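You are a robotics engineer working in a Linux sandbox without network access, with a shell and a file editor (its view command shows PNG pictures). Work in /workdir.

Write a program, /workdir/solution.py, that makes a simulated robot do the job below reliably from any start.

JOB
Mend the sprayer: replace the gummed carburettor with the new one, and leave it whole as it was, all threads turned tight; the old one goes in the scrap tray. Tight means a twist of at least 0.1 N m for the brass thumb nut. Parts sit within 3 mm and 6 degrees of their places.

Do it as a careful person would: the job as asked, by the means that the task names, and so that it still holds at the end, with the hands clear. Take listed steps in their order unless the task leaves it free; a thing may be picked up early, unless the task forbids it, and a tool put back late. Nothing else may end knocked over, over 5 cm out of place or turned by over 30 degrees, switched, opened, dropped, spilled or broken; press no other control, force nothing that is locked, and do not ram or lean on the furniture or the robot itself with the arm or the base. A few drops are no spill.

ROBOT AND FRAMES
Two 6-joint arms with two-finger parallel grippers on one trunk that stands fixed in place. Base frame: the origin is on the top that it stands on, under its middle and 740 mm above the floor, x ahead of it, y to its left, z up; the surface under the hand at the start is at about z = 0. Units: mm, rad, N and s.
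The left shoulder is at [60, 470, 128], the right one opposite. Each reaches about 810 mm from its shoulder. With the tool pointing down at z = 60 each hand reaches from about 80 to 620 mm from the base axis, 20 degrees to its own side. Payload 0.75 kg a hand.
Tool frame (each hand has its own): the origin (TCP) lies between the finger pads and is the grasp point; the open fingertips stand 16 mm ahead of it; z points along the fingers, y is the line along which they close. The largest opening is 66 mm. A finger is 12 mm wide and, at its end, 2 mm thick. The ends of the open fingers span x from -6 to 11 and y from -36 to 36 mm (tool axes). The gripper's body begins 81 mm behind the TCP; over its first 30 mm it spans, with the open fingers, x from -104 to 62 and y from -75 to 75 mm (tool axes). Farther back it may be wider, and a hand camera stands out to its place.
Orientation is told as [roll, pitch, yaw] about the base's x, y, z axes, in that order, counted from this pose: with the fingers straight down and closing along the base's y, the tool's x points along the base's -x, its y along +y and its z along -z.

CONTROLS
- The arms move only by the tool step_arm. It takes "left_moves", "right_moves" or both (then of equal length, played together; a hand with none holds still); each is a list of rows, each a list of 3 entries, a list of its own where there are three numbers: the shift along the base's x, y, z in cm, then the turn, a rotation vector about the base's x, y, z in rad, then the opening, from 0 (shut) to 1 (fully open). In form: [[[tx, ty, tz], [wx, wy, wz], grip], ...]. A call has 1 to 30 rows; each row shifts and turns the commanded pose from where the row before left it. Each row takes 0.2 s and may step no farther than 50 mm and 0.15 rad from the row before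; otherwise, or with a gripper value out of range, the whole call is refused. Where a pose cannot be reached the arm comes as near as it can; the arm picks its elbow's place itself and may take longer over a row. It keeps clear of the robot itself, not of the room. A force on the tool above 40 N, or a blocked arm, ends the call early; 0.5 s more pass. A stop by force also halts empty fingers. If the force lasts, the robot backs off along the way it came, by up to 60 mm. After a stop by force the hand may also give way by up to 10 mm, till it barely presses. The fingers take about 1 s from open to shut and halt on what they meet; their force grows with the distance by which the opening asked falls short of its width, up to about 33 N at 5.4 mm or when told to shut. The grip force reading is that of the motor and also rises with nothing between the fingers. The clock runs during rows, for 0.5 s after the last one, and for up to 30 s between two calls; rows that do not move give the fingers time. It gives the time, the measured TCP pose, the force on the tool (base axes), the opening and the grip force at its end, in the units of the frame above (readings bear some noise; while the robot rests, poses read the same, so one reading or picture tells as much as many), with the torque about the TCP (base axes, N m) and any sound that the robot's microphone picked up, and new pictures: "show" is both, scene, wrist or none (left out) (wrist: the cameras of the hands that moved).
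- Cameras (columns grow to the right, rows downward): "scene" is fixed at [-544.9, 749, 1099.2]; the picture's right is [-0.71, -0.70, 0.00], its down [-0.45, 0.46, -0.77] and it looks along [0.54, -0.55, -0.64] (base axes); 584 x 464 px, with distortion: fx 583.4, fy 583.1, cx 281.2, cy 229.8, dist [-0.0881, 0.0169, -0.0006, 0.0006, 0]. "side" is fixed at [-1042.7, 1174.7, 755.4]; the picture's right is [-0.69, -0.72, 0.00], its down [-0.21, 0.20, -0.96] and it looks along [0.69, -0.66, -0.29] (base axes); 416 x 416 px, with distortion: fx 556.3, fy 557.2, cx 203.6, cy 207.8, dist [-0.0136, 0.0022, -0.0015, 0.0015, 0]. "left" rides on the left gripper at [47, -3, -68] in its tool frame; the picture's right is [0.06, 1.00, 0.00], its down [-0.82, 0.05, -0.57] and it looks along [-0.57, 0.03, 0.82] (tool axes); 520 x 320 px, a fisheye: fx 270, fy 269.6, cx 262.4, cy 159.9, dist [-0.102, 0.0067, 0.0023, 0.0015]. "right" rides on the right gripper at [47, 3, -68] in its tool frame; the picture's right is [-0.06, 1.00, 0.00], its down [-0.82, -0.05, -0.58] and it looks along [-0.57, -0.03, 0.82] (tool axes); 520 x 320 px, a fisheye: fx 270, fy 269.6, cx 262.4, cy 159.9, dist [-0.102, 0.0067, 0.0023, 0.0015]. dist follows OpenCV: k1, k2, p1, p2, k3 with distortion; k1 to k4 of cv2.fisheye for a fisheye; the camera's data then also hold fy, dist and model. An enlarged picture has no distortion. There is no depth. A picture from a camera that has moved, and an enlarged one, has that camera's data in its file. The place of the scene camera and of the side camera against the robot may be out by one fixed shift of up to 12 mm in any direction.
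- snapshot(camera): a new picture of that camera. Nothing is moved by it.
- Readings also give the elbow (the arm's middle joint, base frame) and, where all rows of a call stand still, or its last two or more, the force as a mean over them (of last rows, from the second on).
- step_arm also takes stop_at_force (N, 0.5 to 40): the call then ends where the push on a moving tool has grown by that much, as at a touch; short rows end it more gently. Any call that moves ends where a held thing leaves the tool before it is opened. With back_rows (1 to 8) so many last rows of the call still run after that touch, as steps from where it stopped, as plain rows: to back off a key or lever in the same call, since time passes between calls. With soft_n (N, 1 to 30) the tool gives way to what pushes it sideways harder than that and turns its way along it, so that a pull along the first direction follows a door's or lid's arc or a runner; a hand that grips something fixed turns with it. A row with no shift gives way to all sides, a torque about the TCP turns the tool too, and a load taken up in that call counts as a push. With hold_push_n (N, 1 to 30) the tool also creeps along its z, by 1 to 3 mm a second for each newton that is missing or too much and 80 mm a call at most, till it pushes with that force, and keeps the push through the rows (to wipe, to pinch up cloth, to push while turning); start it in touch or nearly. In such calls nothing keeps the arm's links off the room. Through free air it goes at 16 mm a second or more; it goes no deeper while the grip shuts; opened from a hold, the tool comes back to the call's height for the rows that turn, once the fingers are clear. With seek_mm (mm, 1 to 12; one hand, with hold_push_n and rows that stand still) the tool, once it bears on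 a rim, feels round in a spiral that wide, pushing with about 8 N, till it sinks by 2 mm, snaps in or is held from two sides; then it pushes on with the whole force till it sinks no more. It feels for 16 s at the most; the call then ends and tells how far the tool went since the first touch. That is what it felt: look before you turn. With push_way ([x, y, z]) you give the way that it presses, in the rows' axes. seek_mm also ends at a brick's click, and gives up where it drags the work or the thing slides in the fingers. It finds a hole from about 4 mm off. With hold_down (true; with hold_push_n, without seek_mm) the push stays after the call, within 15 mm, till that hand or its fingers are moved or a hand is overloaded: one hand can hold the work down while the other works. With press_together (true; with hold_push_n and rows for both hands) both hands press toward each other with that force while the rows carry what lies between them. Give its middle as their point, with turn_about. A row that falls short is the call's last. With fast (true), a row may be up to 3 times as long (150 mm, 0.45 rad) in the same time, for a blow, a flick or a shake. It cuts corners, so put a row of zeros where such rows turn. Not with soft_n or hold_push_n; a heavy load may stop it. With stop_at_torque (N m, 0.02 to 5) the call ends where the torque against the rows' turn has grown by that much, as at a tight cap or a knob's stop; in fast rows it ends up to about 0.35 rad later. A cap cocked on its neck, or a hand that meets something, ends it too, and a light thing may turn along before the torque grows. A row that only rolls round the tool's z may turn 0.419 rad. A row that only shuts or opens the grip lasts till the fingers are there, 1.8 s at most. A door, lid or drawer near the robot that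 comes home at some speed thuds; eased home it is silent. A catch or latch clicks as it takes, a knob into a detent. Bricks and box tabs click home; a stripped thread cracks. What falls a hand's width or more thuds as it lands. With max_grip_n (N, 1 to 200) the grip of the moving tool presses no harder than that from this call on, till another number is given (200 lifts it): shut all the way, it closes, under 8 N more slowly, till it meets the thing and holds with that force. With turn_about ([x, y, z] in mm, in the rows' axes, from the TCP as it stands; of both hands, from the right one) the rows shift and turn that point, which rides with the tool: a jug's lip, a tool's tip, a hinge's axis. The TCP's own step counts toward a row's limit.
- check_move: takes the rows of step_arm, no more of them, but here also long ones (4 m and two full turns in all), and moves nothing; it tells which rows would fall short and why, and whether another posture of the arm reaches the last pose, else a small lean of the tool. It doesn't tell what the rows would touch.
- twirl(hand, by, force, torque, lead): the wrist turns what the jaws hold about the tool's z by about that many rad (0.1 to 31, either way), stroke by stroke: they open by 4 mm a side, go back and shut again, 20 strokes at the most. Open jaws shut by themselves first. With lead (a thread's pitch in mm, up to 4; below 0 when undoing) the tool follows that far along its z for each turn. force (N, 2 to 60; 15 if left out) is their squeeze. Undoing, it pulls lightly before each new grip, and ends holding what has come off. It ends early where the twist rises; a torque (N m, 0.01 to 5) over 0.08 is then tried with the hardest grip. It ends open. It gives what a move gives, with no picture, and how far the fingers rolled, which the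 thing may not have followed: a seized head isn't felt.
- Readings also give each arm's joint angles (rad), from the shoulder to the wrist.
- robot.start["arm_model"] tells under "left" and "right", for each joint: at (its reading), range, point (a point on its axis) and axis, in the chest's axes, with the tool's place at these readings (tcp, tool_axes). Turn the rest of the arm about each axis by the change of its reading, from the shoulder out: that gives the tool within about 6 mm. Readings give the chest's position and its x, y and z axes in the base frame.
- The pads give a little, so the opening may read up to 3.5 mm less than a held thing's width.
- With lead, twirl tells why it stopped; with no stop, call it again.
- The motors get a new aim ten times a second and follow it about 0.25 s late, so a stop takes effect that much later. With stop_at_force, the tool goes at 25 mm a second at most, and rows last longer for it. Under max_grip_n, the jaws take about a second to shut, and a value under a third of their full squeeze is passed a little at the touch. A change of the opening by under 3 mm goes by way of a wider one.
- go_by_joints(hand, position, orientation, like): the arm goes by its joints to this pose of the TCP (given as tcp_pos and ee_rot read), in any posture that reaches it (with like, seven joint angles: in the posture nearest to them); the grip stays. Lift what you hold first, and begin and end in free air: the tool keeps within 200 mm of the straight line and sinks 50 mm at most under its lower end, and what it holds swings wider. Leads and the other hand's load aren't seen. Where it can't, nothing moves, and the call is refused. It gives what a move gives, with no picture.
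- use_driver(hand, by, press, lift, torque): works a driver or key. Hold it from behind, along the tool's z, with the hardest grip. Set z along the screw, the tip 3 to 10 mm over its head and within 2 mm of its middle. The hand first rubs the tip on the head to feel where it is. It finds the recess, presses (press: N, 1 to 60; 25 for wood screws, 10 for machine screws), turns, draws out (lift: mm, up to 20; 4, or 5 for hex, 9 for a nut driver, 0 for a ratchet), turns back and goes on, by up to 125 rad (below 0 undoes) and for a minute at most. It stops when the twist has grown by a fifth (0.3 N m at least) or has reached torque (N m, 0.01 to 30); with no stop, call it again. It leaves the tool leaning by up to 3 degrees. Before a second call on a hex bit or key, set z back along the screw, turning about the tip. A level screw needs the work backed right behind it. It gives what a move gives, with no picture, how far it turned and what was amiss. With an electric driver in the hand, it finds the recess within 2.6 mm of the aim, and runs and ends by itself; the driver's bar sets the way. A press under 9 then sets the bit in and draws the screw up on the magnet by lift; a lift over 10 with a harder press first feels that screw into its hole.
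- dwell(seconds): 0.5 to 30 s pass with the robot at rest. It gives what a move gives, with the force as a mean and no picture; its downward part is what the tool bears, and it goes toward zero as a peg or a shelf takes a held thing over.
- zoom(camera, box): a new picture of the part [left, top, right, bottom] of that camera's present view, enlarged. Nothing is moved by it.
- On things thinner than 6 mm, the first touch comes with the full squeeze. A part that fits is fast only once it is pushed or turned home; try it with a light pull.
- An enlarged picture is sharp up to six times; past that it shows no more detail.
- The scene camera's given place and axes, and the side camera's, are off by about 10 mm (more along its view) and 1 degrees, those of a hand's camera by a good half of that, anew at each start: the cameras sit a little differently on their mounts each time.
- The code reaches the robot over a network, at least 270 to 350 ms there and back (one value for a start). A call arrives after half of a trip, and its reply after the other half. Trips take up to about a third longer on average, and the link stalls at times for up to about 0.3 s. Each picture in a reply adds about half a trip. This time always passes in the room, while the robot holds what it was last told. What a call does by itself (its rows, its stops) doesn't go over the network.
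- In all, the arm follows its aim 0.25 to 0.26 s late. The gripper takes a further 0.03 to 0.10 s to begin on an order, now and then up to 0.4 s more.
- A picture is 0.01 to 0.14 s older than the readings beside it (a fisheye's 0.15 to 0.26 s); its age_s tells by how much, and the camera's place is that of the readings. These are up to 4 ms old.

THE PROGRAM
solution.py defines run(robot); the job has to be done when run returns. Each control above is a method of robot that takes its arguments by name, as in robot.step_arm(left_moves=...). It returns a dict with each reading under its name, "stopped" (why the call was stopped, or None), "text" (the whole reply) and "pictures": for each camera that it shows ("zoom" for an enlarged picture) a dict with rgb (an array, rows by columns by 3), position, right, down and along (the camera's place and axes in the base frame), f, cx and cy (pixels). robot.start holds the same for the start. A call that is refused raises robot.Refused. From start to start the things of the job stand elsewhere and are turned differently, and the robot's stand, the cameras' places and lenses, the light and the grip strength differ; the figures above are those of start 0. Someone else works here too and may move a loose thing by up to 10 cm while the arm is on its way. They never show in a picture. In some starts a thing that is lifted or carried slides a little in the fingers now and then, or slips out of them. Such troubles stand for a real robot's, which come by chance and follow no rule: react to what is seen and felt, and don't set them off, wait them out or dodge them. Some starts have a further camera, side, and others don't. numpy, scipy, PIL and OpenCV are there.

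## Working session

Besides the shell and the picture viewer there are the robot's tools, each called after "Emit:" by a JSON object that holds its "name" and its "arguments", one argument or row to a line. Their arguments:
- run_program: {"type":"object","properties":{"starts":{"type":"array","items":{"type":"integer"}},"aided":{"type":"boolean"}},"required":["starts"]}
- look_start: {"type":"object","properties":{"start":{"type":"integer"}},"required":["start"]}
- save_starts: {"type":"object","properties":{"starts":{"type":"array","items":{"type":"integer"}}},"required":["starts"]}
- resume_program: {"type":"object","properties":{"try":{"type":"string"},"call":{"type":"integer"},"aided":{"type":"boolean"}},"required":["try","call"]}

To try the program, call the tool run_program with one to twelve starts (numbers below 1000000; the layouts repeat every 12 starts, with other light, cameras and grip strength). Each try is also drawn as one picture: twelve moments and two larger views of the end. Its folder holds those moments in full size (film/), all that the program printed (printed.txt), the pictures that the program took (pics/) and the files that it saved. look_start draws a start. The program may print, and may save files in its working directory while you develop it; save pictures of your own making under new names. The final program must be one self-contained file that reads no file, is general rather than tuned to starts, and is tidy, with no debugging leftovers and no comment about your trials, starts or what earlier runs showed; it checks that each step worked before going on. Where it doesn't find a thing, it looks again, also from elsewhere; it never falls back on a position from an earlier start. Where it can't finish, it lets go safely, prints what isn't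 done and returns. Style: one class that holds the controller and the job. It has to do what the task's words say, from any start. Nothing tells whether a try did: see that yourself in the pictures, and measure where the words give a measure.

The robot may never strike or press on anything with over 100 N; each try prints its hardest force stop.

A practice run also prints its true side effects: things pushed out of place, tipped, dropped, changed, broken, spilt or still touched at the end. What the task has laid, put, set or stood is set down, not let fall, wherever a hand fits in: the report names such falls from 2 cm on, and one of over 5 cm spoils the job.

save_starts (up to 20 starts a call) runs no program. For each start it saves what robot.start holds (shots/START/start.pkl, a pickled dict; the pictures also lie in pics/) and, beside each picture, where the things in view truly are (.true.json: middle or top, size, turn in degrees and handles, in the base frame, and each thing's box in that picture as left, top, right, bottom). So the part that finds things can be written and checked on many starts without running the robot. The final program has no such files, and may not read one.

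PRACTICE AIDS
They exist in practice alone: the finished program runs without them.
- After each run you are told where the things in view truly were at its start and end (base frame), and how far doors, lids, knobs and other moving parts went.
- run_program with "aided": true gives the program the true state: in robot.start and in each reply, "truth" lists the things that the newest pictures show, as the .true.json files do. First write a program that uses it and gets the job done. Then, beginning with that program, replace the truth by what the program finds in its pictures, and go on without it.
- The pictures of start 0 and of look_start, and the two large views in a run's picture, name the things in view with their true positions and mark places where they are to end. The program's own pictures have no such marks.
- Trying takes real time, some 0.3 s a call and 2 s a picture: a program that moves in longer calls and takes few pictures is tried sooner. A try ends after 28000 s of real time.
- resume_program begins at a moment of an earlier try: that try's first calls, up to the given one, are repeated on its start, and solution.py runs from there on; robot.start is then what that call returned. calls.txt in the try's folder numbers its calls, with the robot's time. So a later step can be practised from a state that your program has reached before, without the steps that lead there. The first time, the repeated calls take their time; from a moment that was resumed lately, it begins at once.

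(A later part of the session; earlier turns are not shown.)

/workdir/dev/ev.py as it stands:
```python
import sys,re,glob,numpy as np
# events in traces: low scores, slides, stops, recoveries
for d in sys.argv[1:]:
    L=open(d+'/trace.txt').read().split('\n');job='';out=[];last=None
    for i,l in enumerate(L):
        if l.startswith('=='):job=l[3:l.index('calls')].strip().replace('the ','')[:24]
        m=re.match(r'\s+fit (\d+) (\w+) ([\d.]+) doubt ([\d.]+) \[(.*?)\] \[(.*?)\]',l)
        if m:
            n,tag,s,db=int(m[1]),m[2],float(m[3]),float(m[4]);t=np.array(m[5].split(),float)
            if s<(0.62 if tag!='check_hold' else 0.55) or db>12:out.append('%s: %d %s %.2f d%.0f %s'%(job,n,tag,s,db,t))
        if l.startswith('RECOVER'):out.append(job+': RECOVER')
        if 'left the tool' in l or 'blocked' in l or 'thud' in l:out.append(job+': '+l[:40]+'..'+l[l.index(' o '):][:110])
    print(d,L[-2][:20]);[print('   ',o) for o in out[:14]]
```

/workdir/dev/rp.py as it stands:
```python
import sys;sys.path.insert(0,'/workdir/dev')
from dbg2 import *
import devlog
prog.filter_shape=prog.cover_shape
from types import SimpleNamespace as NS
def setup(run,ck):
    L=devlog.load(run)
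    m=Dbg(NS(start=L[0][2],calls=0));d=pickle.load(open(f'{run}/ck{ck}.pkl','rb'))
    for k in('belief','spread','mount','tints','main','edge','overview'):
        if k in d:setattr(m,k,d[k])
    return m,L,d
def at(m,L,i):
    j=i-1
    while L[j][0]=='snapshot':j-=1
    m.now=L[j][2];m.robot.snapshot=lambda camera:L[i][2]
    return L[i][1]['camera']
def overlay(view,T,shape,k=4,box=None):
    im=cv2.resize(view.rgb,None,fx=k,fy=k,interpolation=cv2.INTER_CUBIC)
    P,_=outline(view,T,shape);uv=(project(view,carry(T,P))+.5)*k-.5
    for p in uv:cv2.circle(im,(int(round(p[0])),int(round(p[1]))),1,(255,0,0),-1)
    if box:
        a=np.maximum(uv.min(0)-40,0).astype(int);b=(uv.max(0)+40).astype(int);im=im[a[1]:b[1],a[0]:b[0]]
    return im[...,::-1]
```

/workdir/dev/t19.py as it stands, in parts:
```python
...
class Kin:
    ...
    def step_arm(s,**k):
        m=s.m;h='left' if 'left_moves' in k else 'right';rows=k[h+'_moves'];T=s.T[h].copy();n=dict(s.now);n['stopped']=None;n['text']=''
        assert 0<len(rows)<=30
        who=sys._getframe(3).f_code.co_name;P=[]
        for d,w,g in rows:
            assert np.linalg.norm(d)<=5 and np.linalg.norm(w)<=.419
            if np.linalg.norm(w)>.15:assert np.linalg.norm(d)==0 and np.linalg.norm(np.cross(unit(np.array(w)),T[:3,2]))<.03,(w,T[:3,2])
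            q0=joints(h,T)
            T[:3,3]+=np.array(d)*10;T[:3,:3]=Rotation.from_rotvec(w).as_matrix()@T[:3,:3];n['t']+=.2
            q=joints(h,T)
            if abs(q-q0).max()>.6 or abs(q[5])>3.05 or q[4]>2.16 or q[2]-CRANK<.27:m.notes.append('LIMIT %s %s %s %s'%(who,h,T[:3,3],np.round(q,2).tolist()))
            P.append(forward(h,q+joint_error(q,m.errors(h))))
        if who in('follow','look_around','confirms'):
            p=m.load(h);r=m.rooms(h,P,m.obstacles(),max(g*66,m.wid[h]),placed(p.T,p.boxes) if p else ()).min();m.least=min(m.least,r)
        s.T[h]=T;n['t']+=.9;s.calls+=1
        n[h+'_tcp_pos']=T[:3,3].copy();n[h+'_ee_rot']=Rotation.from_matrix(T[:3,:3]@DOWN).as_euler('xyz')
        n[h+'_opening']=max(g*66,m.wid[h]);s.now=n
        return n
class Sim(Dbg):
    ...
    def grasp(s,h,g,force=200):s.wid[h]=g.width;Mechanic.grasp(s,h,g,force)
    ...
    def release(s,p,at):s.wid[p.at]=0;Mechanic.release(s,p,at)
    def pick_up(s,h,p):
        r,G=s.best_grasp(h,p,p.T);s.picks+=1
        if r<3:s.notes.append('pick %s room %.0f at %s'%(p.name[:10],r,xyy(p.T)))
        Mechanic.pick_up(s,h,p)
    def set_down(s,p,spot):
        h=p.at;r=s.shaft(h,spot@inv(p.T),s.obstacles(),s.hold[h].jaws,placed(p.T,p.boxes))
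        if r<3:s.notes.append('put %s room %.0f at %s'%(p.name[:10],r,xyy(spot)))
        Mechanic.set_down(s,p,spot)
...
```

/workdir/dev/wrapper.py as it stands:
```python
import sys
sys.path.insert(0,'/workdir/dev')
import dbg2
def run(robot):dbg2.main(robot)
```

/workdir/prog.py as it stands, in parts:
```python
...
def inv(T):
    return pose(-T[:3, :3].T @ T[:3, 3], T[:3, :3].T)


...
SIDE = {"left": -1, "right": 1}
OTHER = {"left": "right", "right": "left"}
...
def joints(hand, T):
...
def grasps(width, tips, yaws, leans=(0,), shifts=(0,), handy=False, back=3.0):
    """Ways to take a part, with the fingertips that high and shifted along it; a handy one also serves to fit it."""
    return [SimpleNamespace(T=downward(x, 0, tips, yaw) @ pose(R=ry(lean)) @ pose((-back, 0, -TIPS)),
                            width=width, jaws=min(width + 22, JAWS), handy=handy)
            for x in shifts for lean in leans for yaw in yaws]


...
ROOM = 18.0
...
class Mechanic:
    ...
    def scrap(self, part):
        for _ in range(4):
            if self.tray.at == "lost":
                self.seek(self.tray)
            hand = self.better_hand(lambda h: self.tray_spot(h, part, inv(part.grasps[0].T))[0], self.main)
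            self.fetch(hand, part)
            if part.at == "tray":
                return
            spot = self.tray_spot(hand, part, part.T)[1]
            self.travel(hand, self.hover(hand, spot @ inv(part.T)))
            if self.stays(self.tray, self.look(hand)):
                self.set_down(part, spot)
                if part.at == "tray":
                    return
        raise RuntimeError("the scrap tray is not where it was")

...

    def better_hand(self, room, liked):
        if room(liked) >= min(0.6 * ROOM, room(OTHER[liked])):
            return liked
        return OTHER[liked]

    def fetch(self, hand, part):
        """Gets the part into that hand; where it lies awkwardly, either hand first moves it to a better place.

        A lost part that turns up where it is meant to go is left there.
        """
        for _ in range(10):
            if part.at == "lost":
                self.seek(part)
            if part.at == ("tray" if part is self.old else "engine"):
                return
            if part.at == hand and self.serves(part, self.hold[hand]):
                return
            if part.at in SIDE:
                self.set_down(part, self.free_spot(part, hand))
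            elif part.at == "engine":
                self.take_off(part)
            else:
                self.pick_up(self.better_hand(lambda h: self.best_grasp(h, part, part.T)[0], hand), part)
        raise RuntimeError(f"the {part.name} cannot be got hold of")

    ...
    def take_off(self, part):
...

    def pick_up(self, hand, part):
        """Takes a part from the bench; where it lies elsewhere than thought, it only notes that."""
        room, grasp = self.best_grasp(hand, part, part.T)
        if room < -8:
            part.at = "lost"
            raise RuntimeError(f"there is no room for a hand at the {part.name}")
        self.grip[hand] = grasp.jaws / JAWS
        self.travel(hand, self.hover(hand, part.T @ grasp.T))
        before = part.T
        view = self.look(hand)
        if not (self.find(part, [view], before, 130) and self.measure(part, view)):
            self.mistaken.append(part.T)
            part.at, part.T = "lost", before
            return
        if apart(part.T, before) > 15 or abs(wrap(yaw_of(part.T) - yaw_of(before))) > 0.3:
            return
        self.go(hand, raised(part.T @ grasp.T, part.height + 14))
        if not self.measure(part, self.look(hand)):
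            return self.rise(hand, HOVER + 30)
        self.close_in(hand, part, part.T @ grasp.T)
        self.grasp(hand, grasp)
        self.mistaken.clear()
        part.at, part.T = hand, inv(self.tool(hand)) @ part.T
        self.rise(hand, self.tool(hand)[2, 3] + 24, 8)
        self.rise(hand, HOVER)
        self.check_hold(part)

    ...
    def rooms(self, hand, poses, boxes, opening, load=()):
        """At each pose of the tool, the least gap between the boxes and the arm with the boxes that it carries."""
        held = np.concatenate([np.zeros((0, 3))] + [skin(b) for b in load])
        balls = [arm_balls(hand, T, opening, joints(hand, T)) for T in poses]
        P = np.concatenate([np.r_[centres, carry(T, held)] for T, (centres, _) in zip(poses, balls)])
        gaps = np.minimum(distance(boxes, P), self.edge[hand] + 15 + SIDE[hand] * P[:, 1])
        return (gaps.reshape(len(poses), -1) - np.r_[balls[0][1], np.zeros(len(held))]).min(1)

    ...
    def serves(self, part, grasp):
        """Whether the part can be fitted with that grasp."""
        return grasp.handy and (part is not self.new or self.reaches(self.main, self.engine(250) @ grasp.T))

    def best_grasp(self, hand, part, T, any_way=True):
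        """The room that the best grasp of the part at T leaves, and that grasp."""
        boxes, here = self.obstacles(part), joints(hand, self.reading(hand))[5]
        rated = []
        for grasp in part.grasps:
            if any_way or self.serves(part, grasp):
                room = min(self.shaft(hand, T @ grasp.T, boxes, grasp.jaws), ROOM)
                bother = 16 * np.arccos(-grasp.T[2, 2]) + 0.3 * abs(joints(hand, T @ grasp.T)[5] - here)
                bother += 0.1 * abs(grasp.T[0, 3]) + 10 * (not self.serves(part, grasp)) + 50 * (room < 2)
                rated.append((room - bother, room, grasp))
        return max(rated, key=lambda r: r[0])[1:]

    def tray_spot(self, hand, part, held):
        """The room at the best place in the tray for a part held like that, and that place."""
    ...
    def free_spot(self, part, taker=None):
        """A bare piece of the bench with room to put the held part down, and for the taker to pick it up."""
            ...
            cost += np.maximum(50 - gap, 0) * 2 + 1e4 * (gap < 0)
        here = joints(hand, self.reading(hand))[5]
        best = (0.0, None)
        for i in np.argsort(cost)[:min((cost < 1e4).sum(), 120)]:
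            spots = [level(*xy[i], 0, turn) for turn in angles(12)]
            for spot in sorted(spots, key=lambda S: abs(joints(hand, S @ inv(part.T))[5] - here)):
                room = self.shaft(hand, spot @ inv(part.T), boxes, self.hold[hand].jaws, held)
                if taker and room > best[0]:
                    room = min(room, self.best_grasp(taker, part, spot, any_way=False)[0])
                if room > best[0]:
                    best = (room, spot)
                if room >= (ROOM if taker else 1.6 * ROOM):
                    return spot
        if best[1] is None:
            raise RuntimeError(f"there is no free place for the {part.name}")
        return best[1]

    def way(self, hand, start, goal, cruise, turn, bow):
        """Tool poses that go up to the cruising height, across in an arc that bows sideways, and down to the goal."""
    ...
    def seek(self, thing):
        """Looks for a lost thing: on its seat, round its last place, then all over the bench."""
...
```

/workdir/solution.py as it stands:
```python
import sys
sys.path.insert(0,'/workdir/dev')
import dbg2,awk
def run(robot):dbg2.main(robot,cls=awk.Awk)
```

```bash
cd /workdir && cat > /tmp/ed.py <<'E'
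exec(open('/workdir/dev/edlib.py').read())
between("    def better_hand(","    def fetch(","")
rep("""            hand = self.better_hand(lambda h: self.tray_spot(h, part, inv(part.grasps[0].T))[0], self.main)
""","""            rooms = {hand: self.tray_spot(hand, part, inv(part.grasps[0].T))[0] for hand in SIDE}
            hand = self.main if rooms[self.main] > 0.6 * ROOM else max(SIDE, key=rooms.get)
""")
between("        for _ in range(10):\n            if part.at == \"lost\":","        raise RuntimeError(f\"the {part.name} cannot be got hold of\")",'''        enough = 0.5 * ROOM
        for _ in range(10):
            if part.at == "lost":
                self.seek(part)
            if part.at == ("tray" if part is self.old else "engine"):
                return
            if part.at == hand and self.serves(part, self.hold[hand]):
                return
            if part.at in SIDE:
                self.set_down(part, self.free_spot(part, hand))
                enough = 0
            elif part.at == "engine":
                self.take_off(part)
            else:
                ways = [(*self.best_grasp(hand, part, part.T, serving=True), hand)]
                if ways[0][0] < enough:
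                    ways += [(*self.best_grasp(h, part, part.T), h) for h in (hand, OTHER[hand])]
                self.pick_up(part, *max(ways, key=lambda way: way[0]))
''')
rep("""    def pick_up(self, hand, part):
""","""    def pick_up(self, part, room, grasp, hand):
""")
rep("""        room, grasp = self.best_grasp(hand, part, part.T)
        if room < -8:""","""        if room < -8:""")
rep("any_way=True","serving=False")
rep("if any_way or self.serves(part, grasp):","if not serving or self.serves(part, grasp):")
rep("any_way=False","serving=True")
rep("""                bother = 16 * np.arccos(-grasp.T[2, 2]) + 0.3 * abs(joints(hand, T @ grasp.T)[5] - here)
                bother += 0.1 * abs(grasp.T[0, 3]) + 10 * (not self.serves(part, grasp)) + 50 * (room < 2)
                rated.append((room - bother, room, grasp))
""","""                bother = 16 * np.arccos(-grasp.T[2, 2]) + 0.3 * abs(joints(hand, T @ grasp.T)[5] - here)
                bother += 0.1 * abs(grasp.T[0, 3]) + 3 * max(6 - room, 0)
                rated.append((room - bother, room, grasp))
""")
rep("if room >= (ROOM if taker else 1.6 * ROOM):","if room >= (ROOM if taker else 2.5 * ROOM):")
save()
E
cat > dev/edlib.py <<'E'
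s=open('/workdir/prog.py').read()
def rep(a,b,n=1):
    global s
    assert s.count(a)==n,(s.count(a),a)
    s=s.replace(a,b)
def between(a,b,new):
    global s
    assert s.count(a)==1,(s.count(a),a)
    i=s.index(a);j=s.index(b,i);s=s[:i]+new+s[j:]
def save():
    compile(s,'prog.py','exec');open('/workdir/prog.py','w').write(s)
E
python3 /tmp/ed.py && python3 - <<'E'
s=open('/workdir/dev/t19.py').read()
s=s.replace("""    def pick_up(s,h,p):
        r,G=s.best_grasp(h,p,p.T);s.picks+=1""","""    def pick_up(s,p,r,G,h):
        s.picks+=1""").replace("Mechanic.pick_up(s,h,p)","Mechanic.pick_up(s,p,r,G,h)")
open('/workdir/dev/t19.py','w').write(s)
E
export OMP_NUM_THREADS=1; (timeout 570 python3 dev/t19.py 0 40 > /tmp/o1.txt 2>&1 & timeout 570 python3 dev/t19.py 40 80 > /tmp/o2.txt 2>&1; wait); cat /tmp/o1.txt /tmp/o2.txt | cut -c1-330
```

```text
0 layout 0 least 23 picks 7 cpu 13  []
1 layout 1 least 25 picks 7 cpu 10  []
2 layout 2 least 21 picks 7 cpu 14  []
3 layout 3 least 23 picks 5 cpu 16  []
4 layout 4 least 11 picks 5 cpu 5  []
5 layout 5 least 22 picks 5 cpu 9  []
6 layout 6 least 22 picks 6 cpu 14  []
7 layout 7 least 20 picks 5 cpu 11  []
8 layout 8 least 21 picks 7 cpu 8  []
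9 layout 9 least 25 picks 5 cpu 14  []
10 layout 10 least 13 picks 6 cpu 10  []
11 layout 11 least 22 picks 5 cpu 6  []
20 layout 8 least 9 picks 14 cpu 12  ['put new carbur room 3 at [  13.9   89.7    0.  -150. ]']
24 layout 0 least 6 picks 11 cpu 15  ['pick gummed car room -0 at [ -4.9 -91.9   0.  119.7]']
30 layout 6 least 22 picks 9 cpu 9 ['Trying to fit the new carburettor: there is no room for a hand at the new carburettor', 'Not done: fit the new carburettor; refit the filter housing; refit the filter cover; tight'] ['pick new carbur room -12 at [281.4  51.7   0.  -10. ]']
43 layout 7 least 26 picks 11 cpu 13  ['pick new carbur room -4 at [ 187.9 -247.4    0.    30. ]']
46 layout 10 least -12 picks 9 cpu 17  []
68 layout 8 least 21 picks 13 cpu 11  ['pick gummed car room 3 at [ 125.5 -137.6    0.  -150. ]']
72 layout 0 least 11 picks 12 cpu 11  ['pick thumb nut room 2 at [ 87.1 138.2   0.    0. ]']
73 layout 1 least 6 picks 11 cpu 10  ['put new carbur room 2 at [  16.    89.2    0.  -150. ]']
```

```bash
cd /workdir && sed -i 's/;m.least=min(m.least,r)/;m.least=min(m.least,r);log("ROOM %.0f"%r)/' dev/t19.py && python3 dev/t19.py 46 47; grep -B8 -A3 "ROOM -" /tmp/sim46.txt | cut -c1-90 | head -40
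```

```text
46 layout 10 least -12 picks 9 cpu 10  []
170 t=516 l pick_up.go n=4 [360.6 336.   53.1] [-0.  31.5 59.8] F [-1.5  5.3 -4.3] Mz 0.03
171 t=520 l close_in.go n=1 [360.6 336.   47.1] [-0.  31.5 59.8] F [-1.5  5.3 -4.3] Mz 0.0
172 t=521 l aim n=5 [360.6 336.   39.1] [-0.  31.5 59.8] F [-1.5  5.3 -4.3] Mz 0.03 o 66.0
173 t=524 l close_in n=6 [360.4 336.   23. ] [ 0.  31.5 59.7] F [-1.5  5.3 -4.3] Mz 0.03 o
174 t=525 l close_in n=2 [360.4 336.   19.1] [ 0.  31.5 59.7] F [-1.5  5.3 -4.3] Mz 0.03 o
175 t=526 l grasp n=1 [360.4 336.   19.1] [ 0.  31.5 59.7] F [-1.5  5.3 -4.3] Mz 0.03 o 55
176 t=527 l pick_up.rise n=3 [360.6 336.   43.1] [-0.  31.5 59.8] F [-1.5  5.3 -4.3] Mz 0.
177 t=529 l pick_up.rise n=3 [361.1 336.  100.2] [-0.  31.4 60.1] F [-1.5  5.3 -4.3] Mz 0.
ROOM -12
ROOM 56
179 t=541 l follow n=39 [150.7 241.7 119.1] [  0.   31.5 179.9] F [-1.5  5.3 -4.3] Mz 0.03
180 t=545 l set_down.go n=4 [150.7 241.7  61.1] [  0.   31.5 179.9] F [-1.5  5.3 -4.3] Mz 
```

```bash
cd /workdir && cp dev/wrapper.py solution.py && cp prog.py dev/prog_v5.py && rm -f runs/028_*/ck[2-9].pkl runs/028_*/ck10.pkl
```

```text
(no output)
```

Emit:
{"name": "run_program", "arguments": {
  "starts": [300,301,302,303,304,305,306,307,308,309,310,311]
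}}

```text
start 300: the program ran to its end; ended at 966 s after 444 calls; force stops 0; side effects: none; picture: runs/029_start300/film.png
truly, at the start (base frame, mm): new carburettor middle [179.0, -92.0, 15.0], turned -15.0 degrees; cream filter housing middle [145.0, 60.0, 178.0], turned -90.0 degrees; black filter cover middle [145.0, 60.0, 194.0], turned -90.0 degrees; brass thumb nut middle [145.0, 82.0, 211.0], turned -90.0 degrees; brass thumb nut middle [145.0, 38.0, 211.0], turned -90.0 degrees; gummed carburettor middle [141.0, 60.0, 157.0], turned -90.0 degrees; scrap tray top [37.0, -207.0, 4.0], turned 124.0 degrees; carburettor leaflet middle [435.0, 63.0, 133.0], turned -80.0 degrees; scrap tray middle [37.0, -207.0, 12.0], turned 124.0 degrees
truly, at the end (base frame, mm): new carburettor middle [141.0, 61.0, 157.0], turned -91.0 degrees; cream filter housing middle [145.0, 61.0, 178.0], turned -91.0 degrees; yellow filter foam middle [145.0, 61.0, 186.0], turned -92.0 degrees; black filter cover middle [144.0, 61.0, 194.0], turned -90.0 degrees; brass thumb nut middle [145.0, 82.0, 211.0], turned 79.0 degrees; brass thumb nut middle [145.0, 38.0, 211.0], turned -20.0 degrees; gummed carburettor middle [34.0, -203.0, 19.0], turned 122.0 degrees; scrap tray top [37.0, -207.0, 4.0], turned 124.0 degrees; carburettor leaflet middle [435.0, 63.0, 133.0], turned -80.0 degrees
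The sprayer is mended.

start 301: the program ran to its end; ended at 973 s after 448 calls; force stops 0; side effects: none; picture: runs/029_start301/film.png
truly, at the start (base frame, mm): new carburettor middle [126.0, -248.0, 15.0], turned -90.0 degrees; cream filter housing middle [145.0, 60.0, 178.0], turned -90.0 degrees; yellow filter foam middle [145.0, 60.0, 186.0], turned -90.0 degrees; black filter cover middle [145.0, 60.0, 194.0], turned -90.0 degrees; brass thumb nut middle [145.0, 82.0, 211.0], turned -90.0 degrees; brass thumb nut middle [145.0, 38.0, 211.0], turned -90.0 degrees; gummed carburettor middle [141.0, 60.0, 157.0], turned -90.0 degrees; scrap tray top [181.0, -116.0, 4.0], turned 171.0 degrees
truly, at the end (base frame, mm): new carburettor middle [140.0, 61.0, 157.0], turned -90.0 degrees; cream filter housing middle [145.0, 60.0, 178.0], turned -90.0 degrees; yellow filter foam middle [145.0, 60.0, 186.0], turned -90.0 degrees; black filter cover middle [145.0, 61.0, 194.0], turned -90.0 degrees; brass thumb nut middle [145.0, 82.0, 211.0], turned 65.0 degrees; brass thumb nut middle [145.0, 38.0, 211.0], turned -23.0 degrees; gummed carburettor middle [186.0, -118.0, 19.0], turned -158.0 degrees; scrap tray top [181.0, -116.0, 4.0], turned 171.0 degrees
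The sprayer is mended.

start 302: the program ran to its end; ended at 956 s after 432 calls; force stops 0; side effects: none; picture: runs/029_start302/film.png
truly, at the start (base frame, mm): new carburettor middle [205.0, -102.0, 15.0], turned -6.0 degrees; cream filter housing middle [145.0, 60.0, 178.0], turned -90.0 degrees; yellow filter foam middle [145.0, 60.0, 186.0], turned -90.0 degrees; black filter cover middle [145.0, 60.0, 194.0], turned -90.0 degrees; brass thumb nut middle [145.0, 82.0, 211.0], turned -90.0 degrees; brass thumb nut middle [145.0, 38.0, 211.0], turned -90.0 degrees; gummed carburettor middle [141.0, 60.0, 157.0], turned -90.0 degrees; scrap tray top [13.0, -211.0, 4.0], turned 110.0 degrees; carburettor leaflet middle [445.0, 32.0, 133.0], turned -106.0 degrees
truly, at the end (base frame, mm): new carburettor middle [140.0, 61.0, 157.0], turned -90.0 degrees; cream filter housing middle [145.0, 61.0, 178.0], turned -90.0 degrees; yellow filter foam middle [144.0, 61.0, 186.0], turned -90.0 degrees; black filter cover middle [146.0, 61.0, 194.0], turned -90.0 degrees; brass thumb nut middle [145.0, 82.0, 211.0], turned -141.0 degrees; brass thumb nut middle [145.0, 38.0, 211.0], turned -23.0 degrees; gummed carburettor middle [3.0, -205.0, 19.0], turned -103.0 degrees; scrap tray top [13.0, -211.0, 4.0], turned 110.0 degrees
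The sprayer is mended.

start 303: the program ran to its end; ended at 836 s after 378 calls; force stops 0; side effects: none; picture: runs/029_start303/film.png
truly, at the start (base frame, mm): new carburettor middle [257.0, 176.0, 15.0], turned -119.0 degrees; cream filter housing middle [155.0, 40.0, 178.0], turned 90.0 degrees; black filter cover middle [155.0, 40.0, 194.0], turned 90.0 degrees; brass thumb nut middle [155.0, 18.0, 211.0], turned 90.0 degrees; brass thumb nut middle [155.0, 62.0, 211.0], turned 90.0 degrees; gummed carburettor middle [159.0, 40.0, 157.0], turned 90.0 degrees; scrap tray top [235.0, 390.0, 4.0], turned 90.0 degrees; scrap tray middle [235.0, 390.0, 12.0], turned 90.0 degrees
truly, at the end (base frame, mm): new carburettor middle [159.0, 41.0, 157.0], turned 89.0 degrees; cream filter housing middle [154.0, 41.0, 178.0], turned 90.0 degrees; yellow filter foam middle [154.0, 41.0, 186.0], turned 90.0 degrees; black filter cover middle [154.0, 41.0, 194.0], turned 90.0 degrees; brass thumb nut middle [155.0, 18.0, 211.0], turned 10.0 degrees; brass thumb nut middle [155.0, 62.0, 211.0], turned -173.0 degrees; gummed carburettor middle [234.0, 376.0, 19.0], turned 119.0 degrees; scrap tray top [235.0, 390.0, 4.0], turned 90.0 degrees; scrap tray middle [235.0, 390.0, 12.0], turned 90.0 degrees
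The sprayer is mended.

start 304: the program ran to its end; ended at 885 s after 391 calls; force stops 0; side effects: none; picture: runs/029_start304/film.png
truly, at the start (base frame, mm): new carburettor middle [208.0, -155.0, 16.0], turned -162.0 degrees; cream filter housing middle [145.0, -40.0, 178.0], turned -90.0 degrees; black filter cover middle [145.0, -40.0, 194.0], turned -90.0 degrees; brass thumb nut middle [145.0, -18.0, 211.0], turned -90.0 degrees; brass thumb nut middle [145.0, -62.0, 211.0], turned -90.0 degrees; gummed carburettor middle [140.0, -40.0, 157.0], turned -90.0 degrees; scrap tray top [39.0, -201.0, 4.0], turned -112.0 degrees
truly, at the end (base frame, mm): new carburettor middle [140.0, -41.0, 157.0], turned -90.0 degrees; cream filter housing middle [146.0, -40.0, 178.0], turned -89.0 degrees; black filter cover middle [146.0, -41.0, 194.0], turned -90.0 degrees; brass thumb nut middle [145.0, -18.0, 211.0], turned 112.0 degrees; brass thumb nut middle [145.0, -62.0, 211.0], turned -38.0 degrees; gummed carburettor middle [30.0, -201.0, 19.0], turned -81.0 degrees; scrap tray top [39.0, -201.0, 4.0], turned -112.0 degrees; carburettor leaflet middle [402.0, 81.0, 133.0], turned -85.0 degrees
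The sprayer is mended.

start 305: the program ran to its end; ended at 903 s after 387 calls; force stops 0; side effects: none; picture: runs/029_start305/film.png
truly, at the start (base frame, mm): new carburettor middle [-3.0, -147.0, 15.0], turned -36.0 degrees; cream filter housing middle [145.0, -40.0, 178.0], turned -90.0 degrees; black filter cover middle [145.0, -40.0, 194.0], turned -90.0 degrees; brass thumb nut middle [145.0, -18.0, 211.0], turned -90.0 degrees; brass thumb nut middle [145.0, -62.0, 211.0], turned -90.0 degrees; gummed carburettor middle [140.0, -40.0, 157.0], turned -90.0 degrees; scrap tray top [142.0, -291.0, 4.0], turned -101.0 degrees; scrap tray middle [142.0, -291.0, 12.0], turned -101.0 degrees
truly, at the end (base frame, mm): new carburettor middle [140.0, -41.0, 157.0], turned -90.0 degrees; cream filter housing middle [145.0, -41.0, 178.0], turned -88.0 degrees; black filter cover middle [145.0, -41.0, 194.0], turned -88.0 degrees; brass thumb nut middle [145.0, -18.0, 211.0], turned 36.0 degrees; brass thumb nut middle [145.0, -62.0, 211.0], turned -8.0 degrees; gummed carburettor middle [141.0, -279.0, 19.0], turned -104.0 degrees; scrap tray top [142.0, -291.0, 4.0], turned -101.0 degrees; scrap tray middle [142.0, -291.0, 12.0], turned -101.0 degrees
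The sprayer is mended.

start 306: the program ran to its end; ended at 887 s after 396 calls; force stops 0; side effects: none; picture: runs/029_start306/film.png
truly, at the start (base frame, mm): new carburettor middle [302.0, -26.0, 15.0], turned -3.0 degrees; cream filter housing middle [155.0, 40.0, 178.0], turned 90.0 degrees; black filter cover middle [155.0, 40.0, 194.0], turned 90.0 degrees; brass thumb nut middle [155.0, 18.0, 211.0], turned 90.0 degrees; brass thumb nut middle [155.0, 62.0, 211.0], turned 90.0 degrees; gummed carburettor middle [159.0, 40.0, 157.0], turned 90.0 degrees; scrap tray top [230.0, 286.0, 4.0], turned 75.0 degrees; scrap tray middle [230.0, 286.0, 12.0], turned 75.0 degrees
truly, at the end (base frame, mm): new carburettor middle [159.0, 41.0, 157.0], turned 89.0 degrees; cream filter housing middle [154.0, 41.0, 178.0], turned 90.0 degrees; yellow filter foam middle [154.0, 41.0, 186.0], turned 90.0 degrees; black filter cover middle [154.0, 41.0, 194.0], turned 90.0 degrees; brass thumb nut middle [155.0, 18.0, 211.0], turned 158.0 degrees; brass thumb nut middle [155.0, 62.0, 211.0], turned 128.0 degrees; gummed carburettor middle [235.0, 282.0, 19.0], turned 106.0 degrees; scrap tray top [230.0, 286.0, 4.0], turned 75.0 degrees; scrap tray middle [230.0, 286.0, 12.0], turned 75.0 degrees
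The sprayer is mended.

start 307: the program ran to its end; ended at 898 s after 378 calls; force stops 0; side effects: none; picture: runs/029_start307/film.png
truly, at the start (base frame, mm): new carburettor middle [160.0, -203.0, 15.0], turned 27.0 degrees; cream filter housing middle [145.0, -40.0, 178.0], turned -90.0 degrees; yellow filter foam middle [145.0, -40.0, 186.0], turned -90.0 degrees; black filter cover middle [145.0, -40.0, 194.0], turned -90.0 degrees; brass thumb nut middle [145.0, -18.0, 211.0], turned -90.0 degrees; brass thumb nut middle [145.0, -62.0, 211.0], turned -90.0 degrees; gummed carburettor middle [140.0, -40.0, 157.0], turned -90.0 degrees; scrap tray top [28.0, -171.0, 4.0], turned 6.0 degrees
truly, at the end (base frame, mm): new carburettor middle [140.0, -41.0, 157.0], turned -91.0 degrees; cream filter housing middle [145.0, -40.0, 178.0], turned -89.0 degrees; yellow filter foam middle [145.0, -39.0, 186.0], turned -88.0 degrees; black filter cover middle [145.0, -41.0, 194.0], turned -88.0 degrees; brass thumb nut middle [145.0, -18.0, 211.0], turned 137.0 degrees; brass thumb nut middle [145.0, -62.0, 211.0], turned 136.0 degrees; gummed carburettor middle [28.0, -169.0, 19.0], turned -142.0 degrees; scrap tray top [28.0, -171.0, 4.0], turned 6.0 degrees
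The sprayer is mended.

start 308: the program ran to its end; ended at 1027 s after 467 calls; force stops 0; side effects: none; picture: runs/029_start308/film.png
truly, at the start (base frame, mm): new carburettor middle [224.0, -113.0, 15.0], turned -107.0 degrees; cream filter housing middle [145.0, 60.0, 178.0], turned -90.0 degrees; yellow filter foam middle [145.0, 60.0, 186.0], turned -90.0 degrees; black filter cover middle [145.0, 60.0, 194.0], turned -90.0 degrees; brass thumb nut middle [145.0, 82.0, 211.0], turned -90.0 degrees; brass thumb nut middle [145.0, 38.0, 211.0], turned -90.0 degrees; gummed carburettor middle [141.0, 60.0, 157.0], turned -90.0 degrees; scrap tray top [16.0, -196.0, 4.0], turned 179.0 degrees
truly, at the end (base frame, mm): new carburettor middle [140.0, 60.0, 157.0], turned -90.0 degrees; cream filter housing middle [145.0, 61.0, 178.0], turned -88.0 degrees; yellow filter foam middle [146.0, 62.0, 186.0], turned -88.0 degrees; black filter cover middle [145.0, 61.0, 194.0], turned -88.0 degrees; brass thumb nut middle [145.0, 82.0, 211.0], turned 164.0 degrees; brass thumb nut middle [145.0, 38.0, 211.0], turned -31.0 degrees; gummed carburettor middle [7.0, -199.0, 19.0], turned -149.0 degrees; scrap tray top [16.0, -196.0, 4.0], turned 179.0 degrees; carburettor leaflet middle [410.0, -68.0, 133.0], turned -81.0 degrees
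Trying to take off the filter housing: stopped in row 11 (left hand): the held thing left the tool; the commanded pose is now the measured one
The sprayer is mended.

start 309: the program ran to its end; ended at 900 s after 406 calls; force stops 0; side effects: none; picture: runs/029_start309/film.png
truly, at the start (base frame, mm): new carburettor middle [277.0, 192.0, 15.0], turned -44.0 degrees; cream filter housing middle [155.0, 40.0, 178.0], turned 90.0 degrees; black filter cover middle [155.0, 40.0, 194.0], turned 90.0 degrees; brass thumb nut middle [155.0, 18.0, 211.0], turned 90.0 degrees; brass thumb nut middle [155.0, 62.0, 211.0], turned 90.0 degrees; gummed carburettor middle [159.0, 40.0, 157.0], turned 90.0 degrees; scrap tray top [235.0, 390.0, 4.0], turned 90.0 degrees; scrap tray middle [235.0, 390.0, 12.0], turned 90.0 degrees
truly, at the end (base frame, mm): new carburettor middle [159.0, 41.0, 157.0], turned 90.0 degrees; cream filter housing middle [155.0, 40.0, 178.0], turned 91.0 degrees; yellow filter foam middle [156.0, 41.0, 186.0], turned 91.0 degrees; black filter cover middle [155.0, 41.0, 194.0], turned 92.0 degrees; brass thumb nut middle [155.0, 18.0, 211.0], turned -53.0 degrees; brass thumb nut middle [155.0, 62.0, 211.0], turned -167.0 degrees; gummed carburettor middle [245.0, 388.0, 19.0], turned 121.0 degrees; scrap tray top [235.0, 390.0, 4.0], turned 90.0 degrees; scrap tray middle [235.0, 390.0, 12.0], turned 90.0 degrees
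The sprayer is mended.

start 310: the program ran to its end; ended at 912 s after 409 calls; force stops 0; side effects: none; picture: runs/029_start310/film.png
truly, at the start (base frame, mm): new carburettor middle [38.0, 120.0, 15.0], turned -140.0 degrees; cream filter housing middle [145.0, 60.0, 178.0], turned -90.0 degrees; yellow filter foam middle [145.0, 60.0, 186.0], turned -90.0 degrees; black filter cover middle [145.0, 60.0, 194.0], turned -90.0 degrees; brass thumb nut middle [145.0, 82.0, 211.0], turned -90.0 degrees; brass thumb nut middle [145.0, 38.0, 211.0], turned -90.0 degrees; gummed carburettor middle [141.0, 60.0, 157.0], turned -90.0 degrees; scrap tray top [44.0, -165.0, 4.0], turned 147.0 degrees; carburettor leaflet middle [351.0, 72.0, 133.0], turned -89.0 degrees
truly, at the end (base frame, mm): new carburettor middle [140.0, 61.0, 157.0], turned -90.0 degrees; cream filter housing middle [145.0, 61.0, 178.0], turned -88.0 degrees; yellow filter foam middle [146.0, 62.0, 186.0], turned -88.0 degrees; black filter cover middle [145.0, 61.0, 194.0], turned -88.0 degrees; brass thumb nut middle [145.0, 82.0, 211.0], turned -128.0 degrees; brass thumb nut middle [145.0, 38.0, 211.0], turned 9.0 degrees; gummed carburettor middle [49.0, -166.0, 19.0], turned 122.0 degrees; scrap tray top [44.0, -165.0, 4.0], turned 147.0 degrees; carburettor leaflet middle [351.0, 72.0, 133.0], turned -89.0 degrees
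The sprayer is mended.

start 311: the program ran to its end; ended at 950 s after 422 calls; force stops 0; side effects: none; picture: runs/029_start311/film.png
truly, at the start (base frame, mm): new carburettor middle [222.0, -207.0, 15.0], turned -18.0 degrees; cream filter housing middle [145.0, -40.0, 178.0], turned -90.0 degrees; black filter cover middle [145.0, -40.0, 194.0], turned -90.0 degrees; brass thumb nut middle [145.0, -18.0, 211.0], turned -90.0 degrees; brass thumb nut middle [145.0, -62.0, 211.0], turned -90.0 degrees; gummed carburettor middle [140.0, -40.0, 157.0], turned -90.0 degrees; scrap tray top [19.0, -224.0, 4.0], turned -179.0 degrees; scrap tray middle [19.0, -224.0, 12.0], turned -179.0 degrees
truly, at the end (base frame, mm): new carburettor middle [140.0, -41.0, 157.0], turned -89.0 degrees; cream filter housing middle [145.0, -41.0, 178.0], turned -88.0 degrees; black filter cover middle [145.0, -41.0, 194.0], turned -88.0 degrees; brass thumb nut middle [145.0, -18.0, 211.0], turned -157.0 degrees; brass thumb nut middle [145.0, -62.0, 211.0], turned -72.0 degrees; gummed carburettor middle [17.0, -228.0, 19.0], turned -30.0 degrees; scrap tray top [19.0, -224.0, 4.0], turned -179.0 degrees; carburettor leaflet middle [439.0, 86.0, 133.0], turned -109.0 degrees
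Trying to tighten the second nut: stopped in row 1 (right hand): the held thing left the tool; the commanded pose is now the measured one
The sprayer is mended.
```

```bash
cd /workdir && ls && wc -l prog.py && cat dev/wrapper.py && python3 dev/ev.py runs/029_* | tail -60
```

```text
__pycache__
dev
mont.py
pics
prog.py
runs
shots
show.sh
sm.sh
solution.py
start0
tr.sh
1561 prog.py
import sys
sys.path.insert(0,'/workdir/dev')
import dbg2
def run(robot):dbg2.main(robot)
runs/029_start300 END real 1070
runs/029_start301 END real 1102
    tighten second nut: 64 sits 0.54 d0 [ 0.4 -0.  -0.1]
runs/029_start302 END real 1078
runs/029_start303 END real 981
runs/029_start304 END real 1015
runs/029_start305 END real 1039
runs/029_start306 END real 1056
runs/029_start307 END real 1030
    tighten first nut: 48 inspect 0.61 d2 [-0.2  0.4 -0.3]
runs/029_start308 END real 1138
    take off filter housing: 146 t=350 l take_off n=11 [148.4  58.7 2.. o 0.0 g 26.1 row 11 (left hand): the held thing left the tool; the commanded 
    take off filter housing: RECOVER
runs/029_start309 END real 1039
    refit filter housing: 33 measure 0.91 d16 [0.1 1.  0.1]
runs/029_start310 END real 1063
    find sprayer: 2 inspect 0.38 d1 [-1.3 -3.7 10.6]
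    find sprayer: 3 inspect 0.35 d9 [ 9.5  3.5 36.6]
    find sprayer: 4 inspect 0.35 d2 [ 6.  16.5 18.7]
    find sprayer: 5 inspect 0.37 d3 [  7.6  15.2 -22.6]
runs/029_start311 END real 1093
    tighten first nut: 49 sits 0.55 d1 [-0.5  0.5 -0.7]
    tighten second nut: 51 measure 0.00 d0 [-0.9 -1.4 -0. ]
    tighten second nut: 369 t=822 r start_thread.rise n=1 [146.8.. o 0.0 g 22.9 row 1 (right hand): the held thing left the tool; the commanded 
    tighten second nut: RECOVER
```

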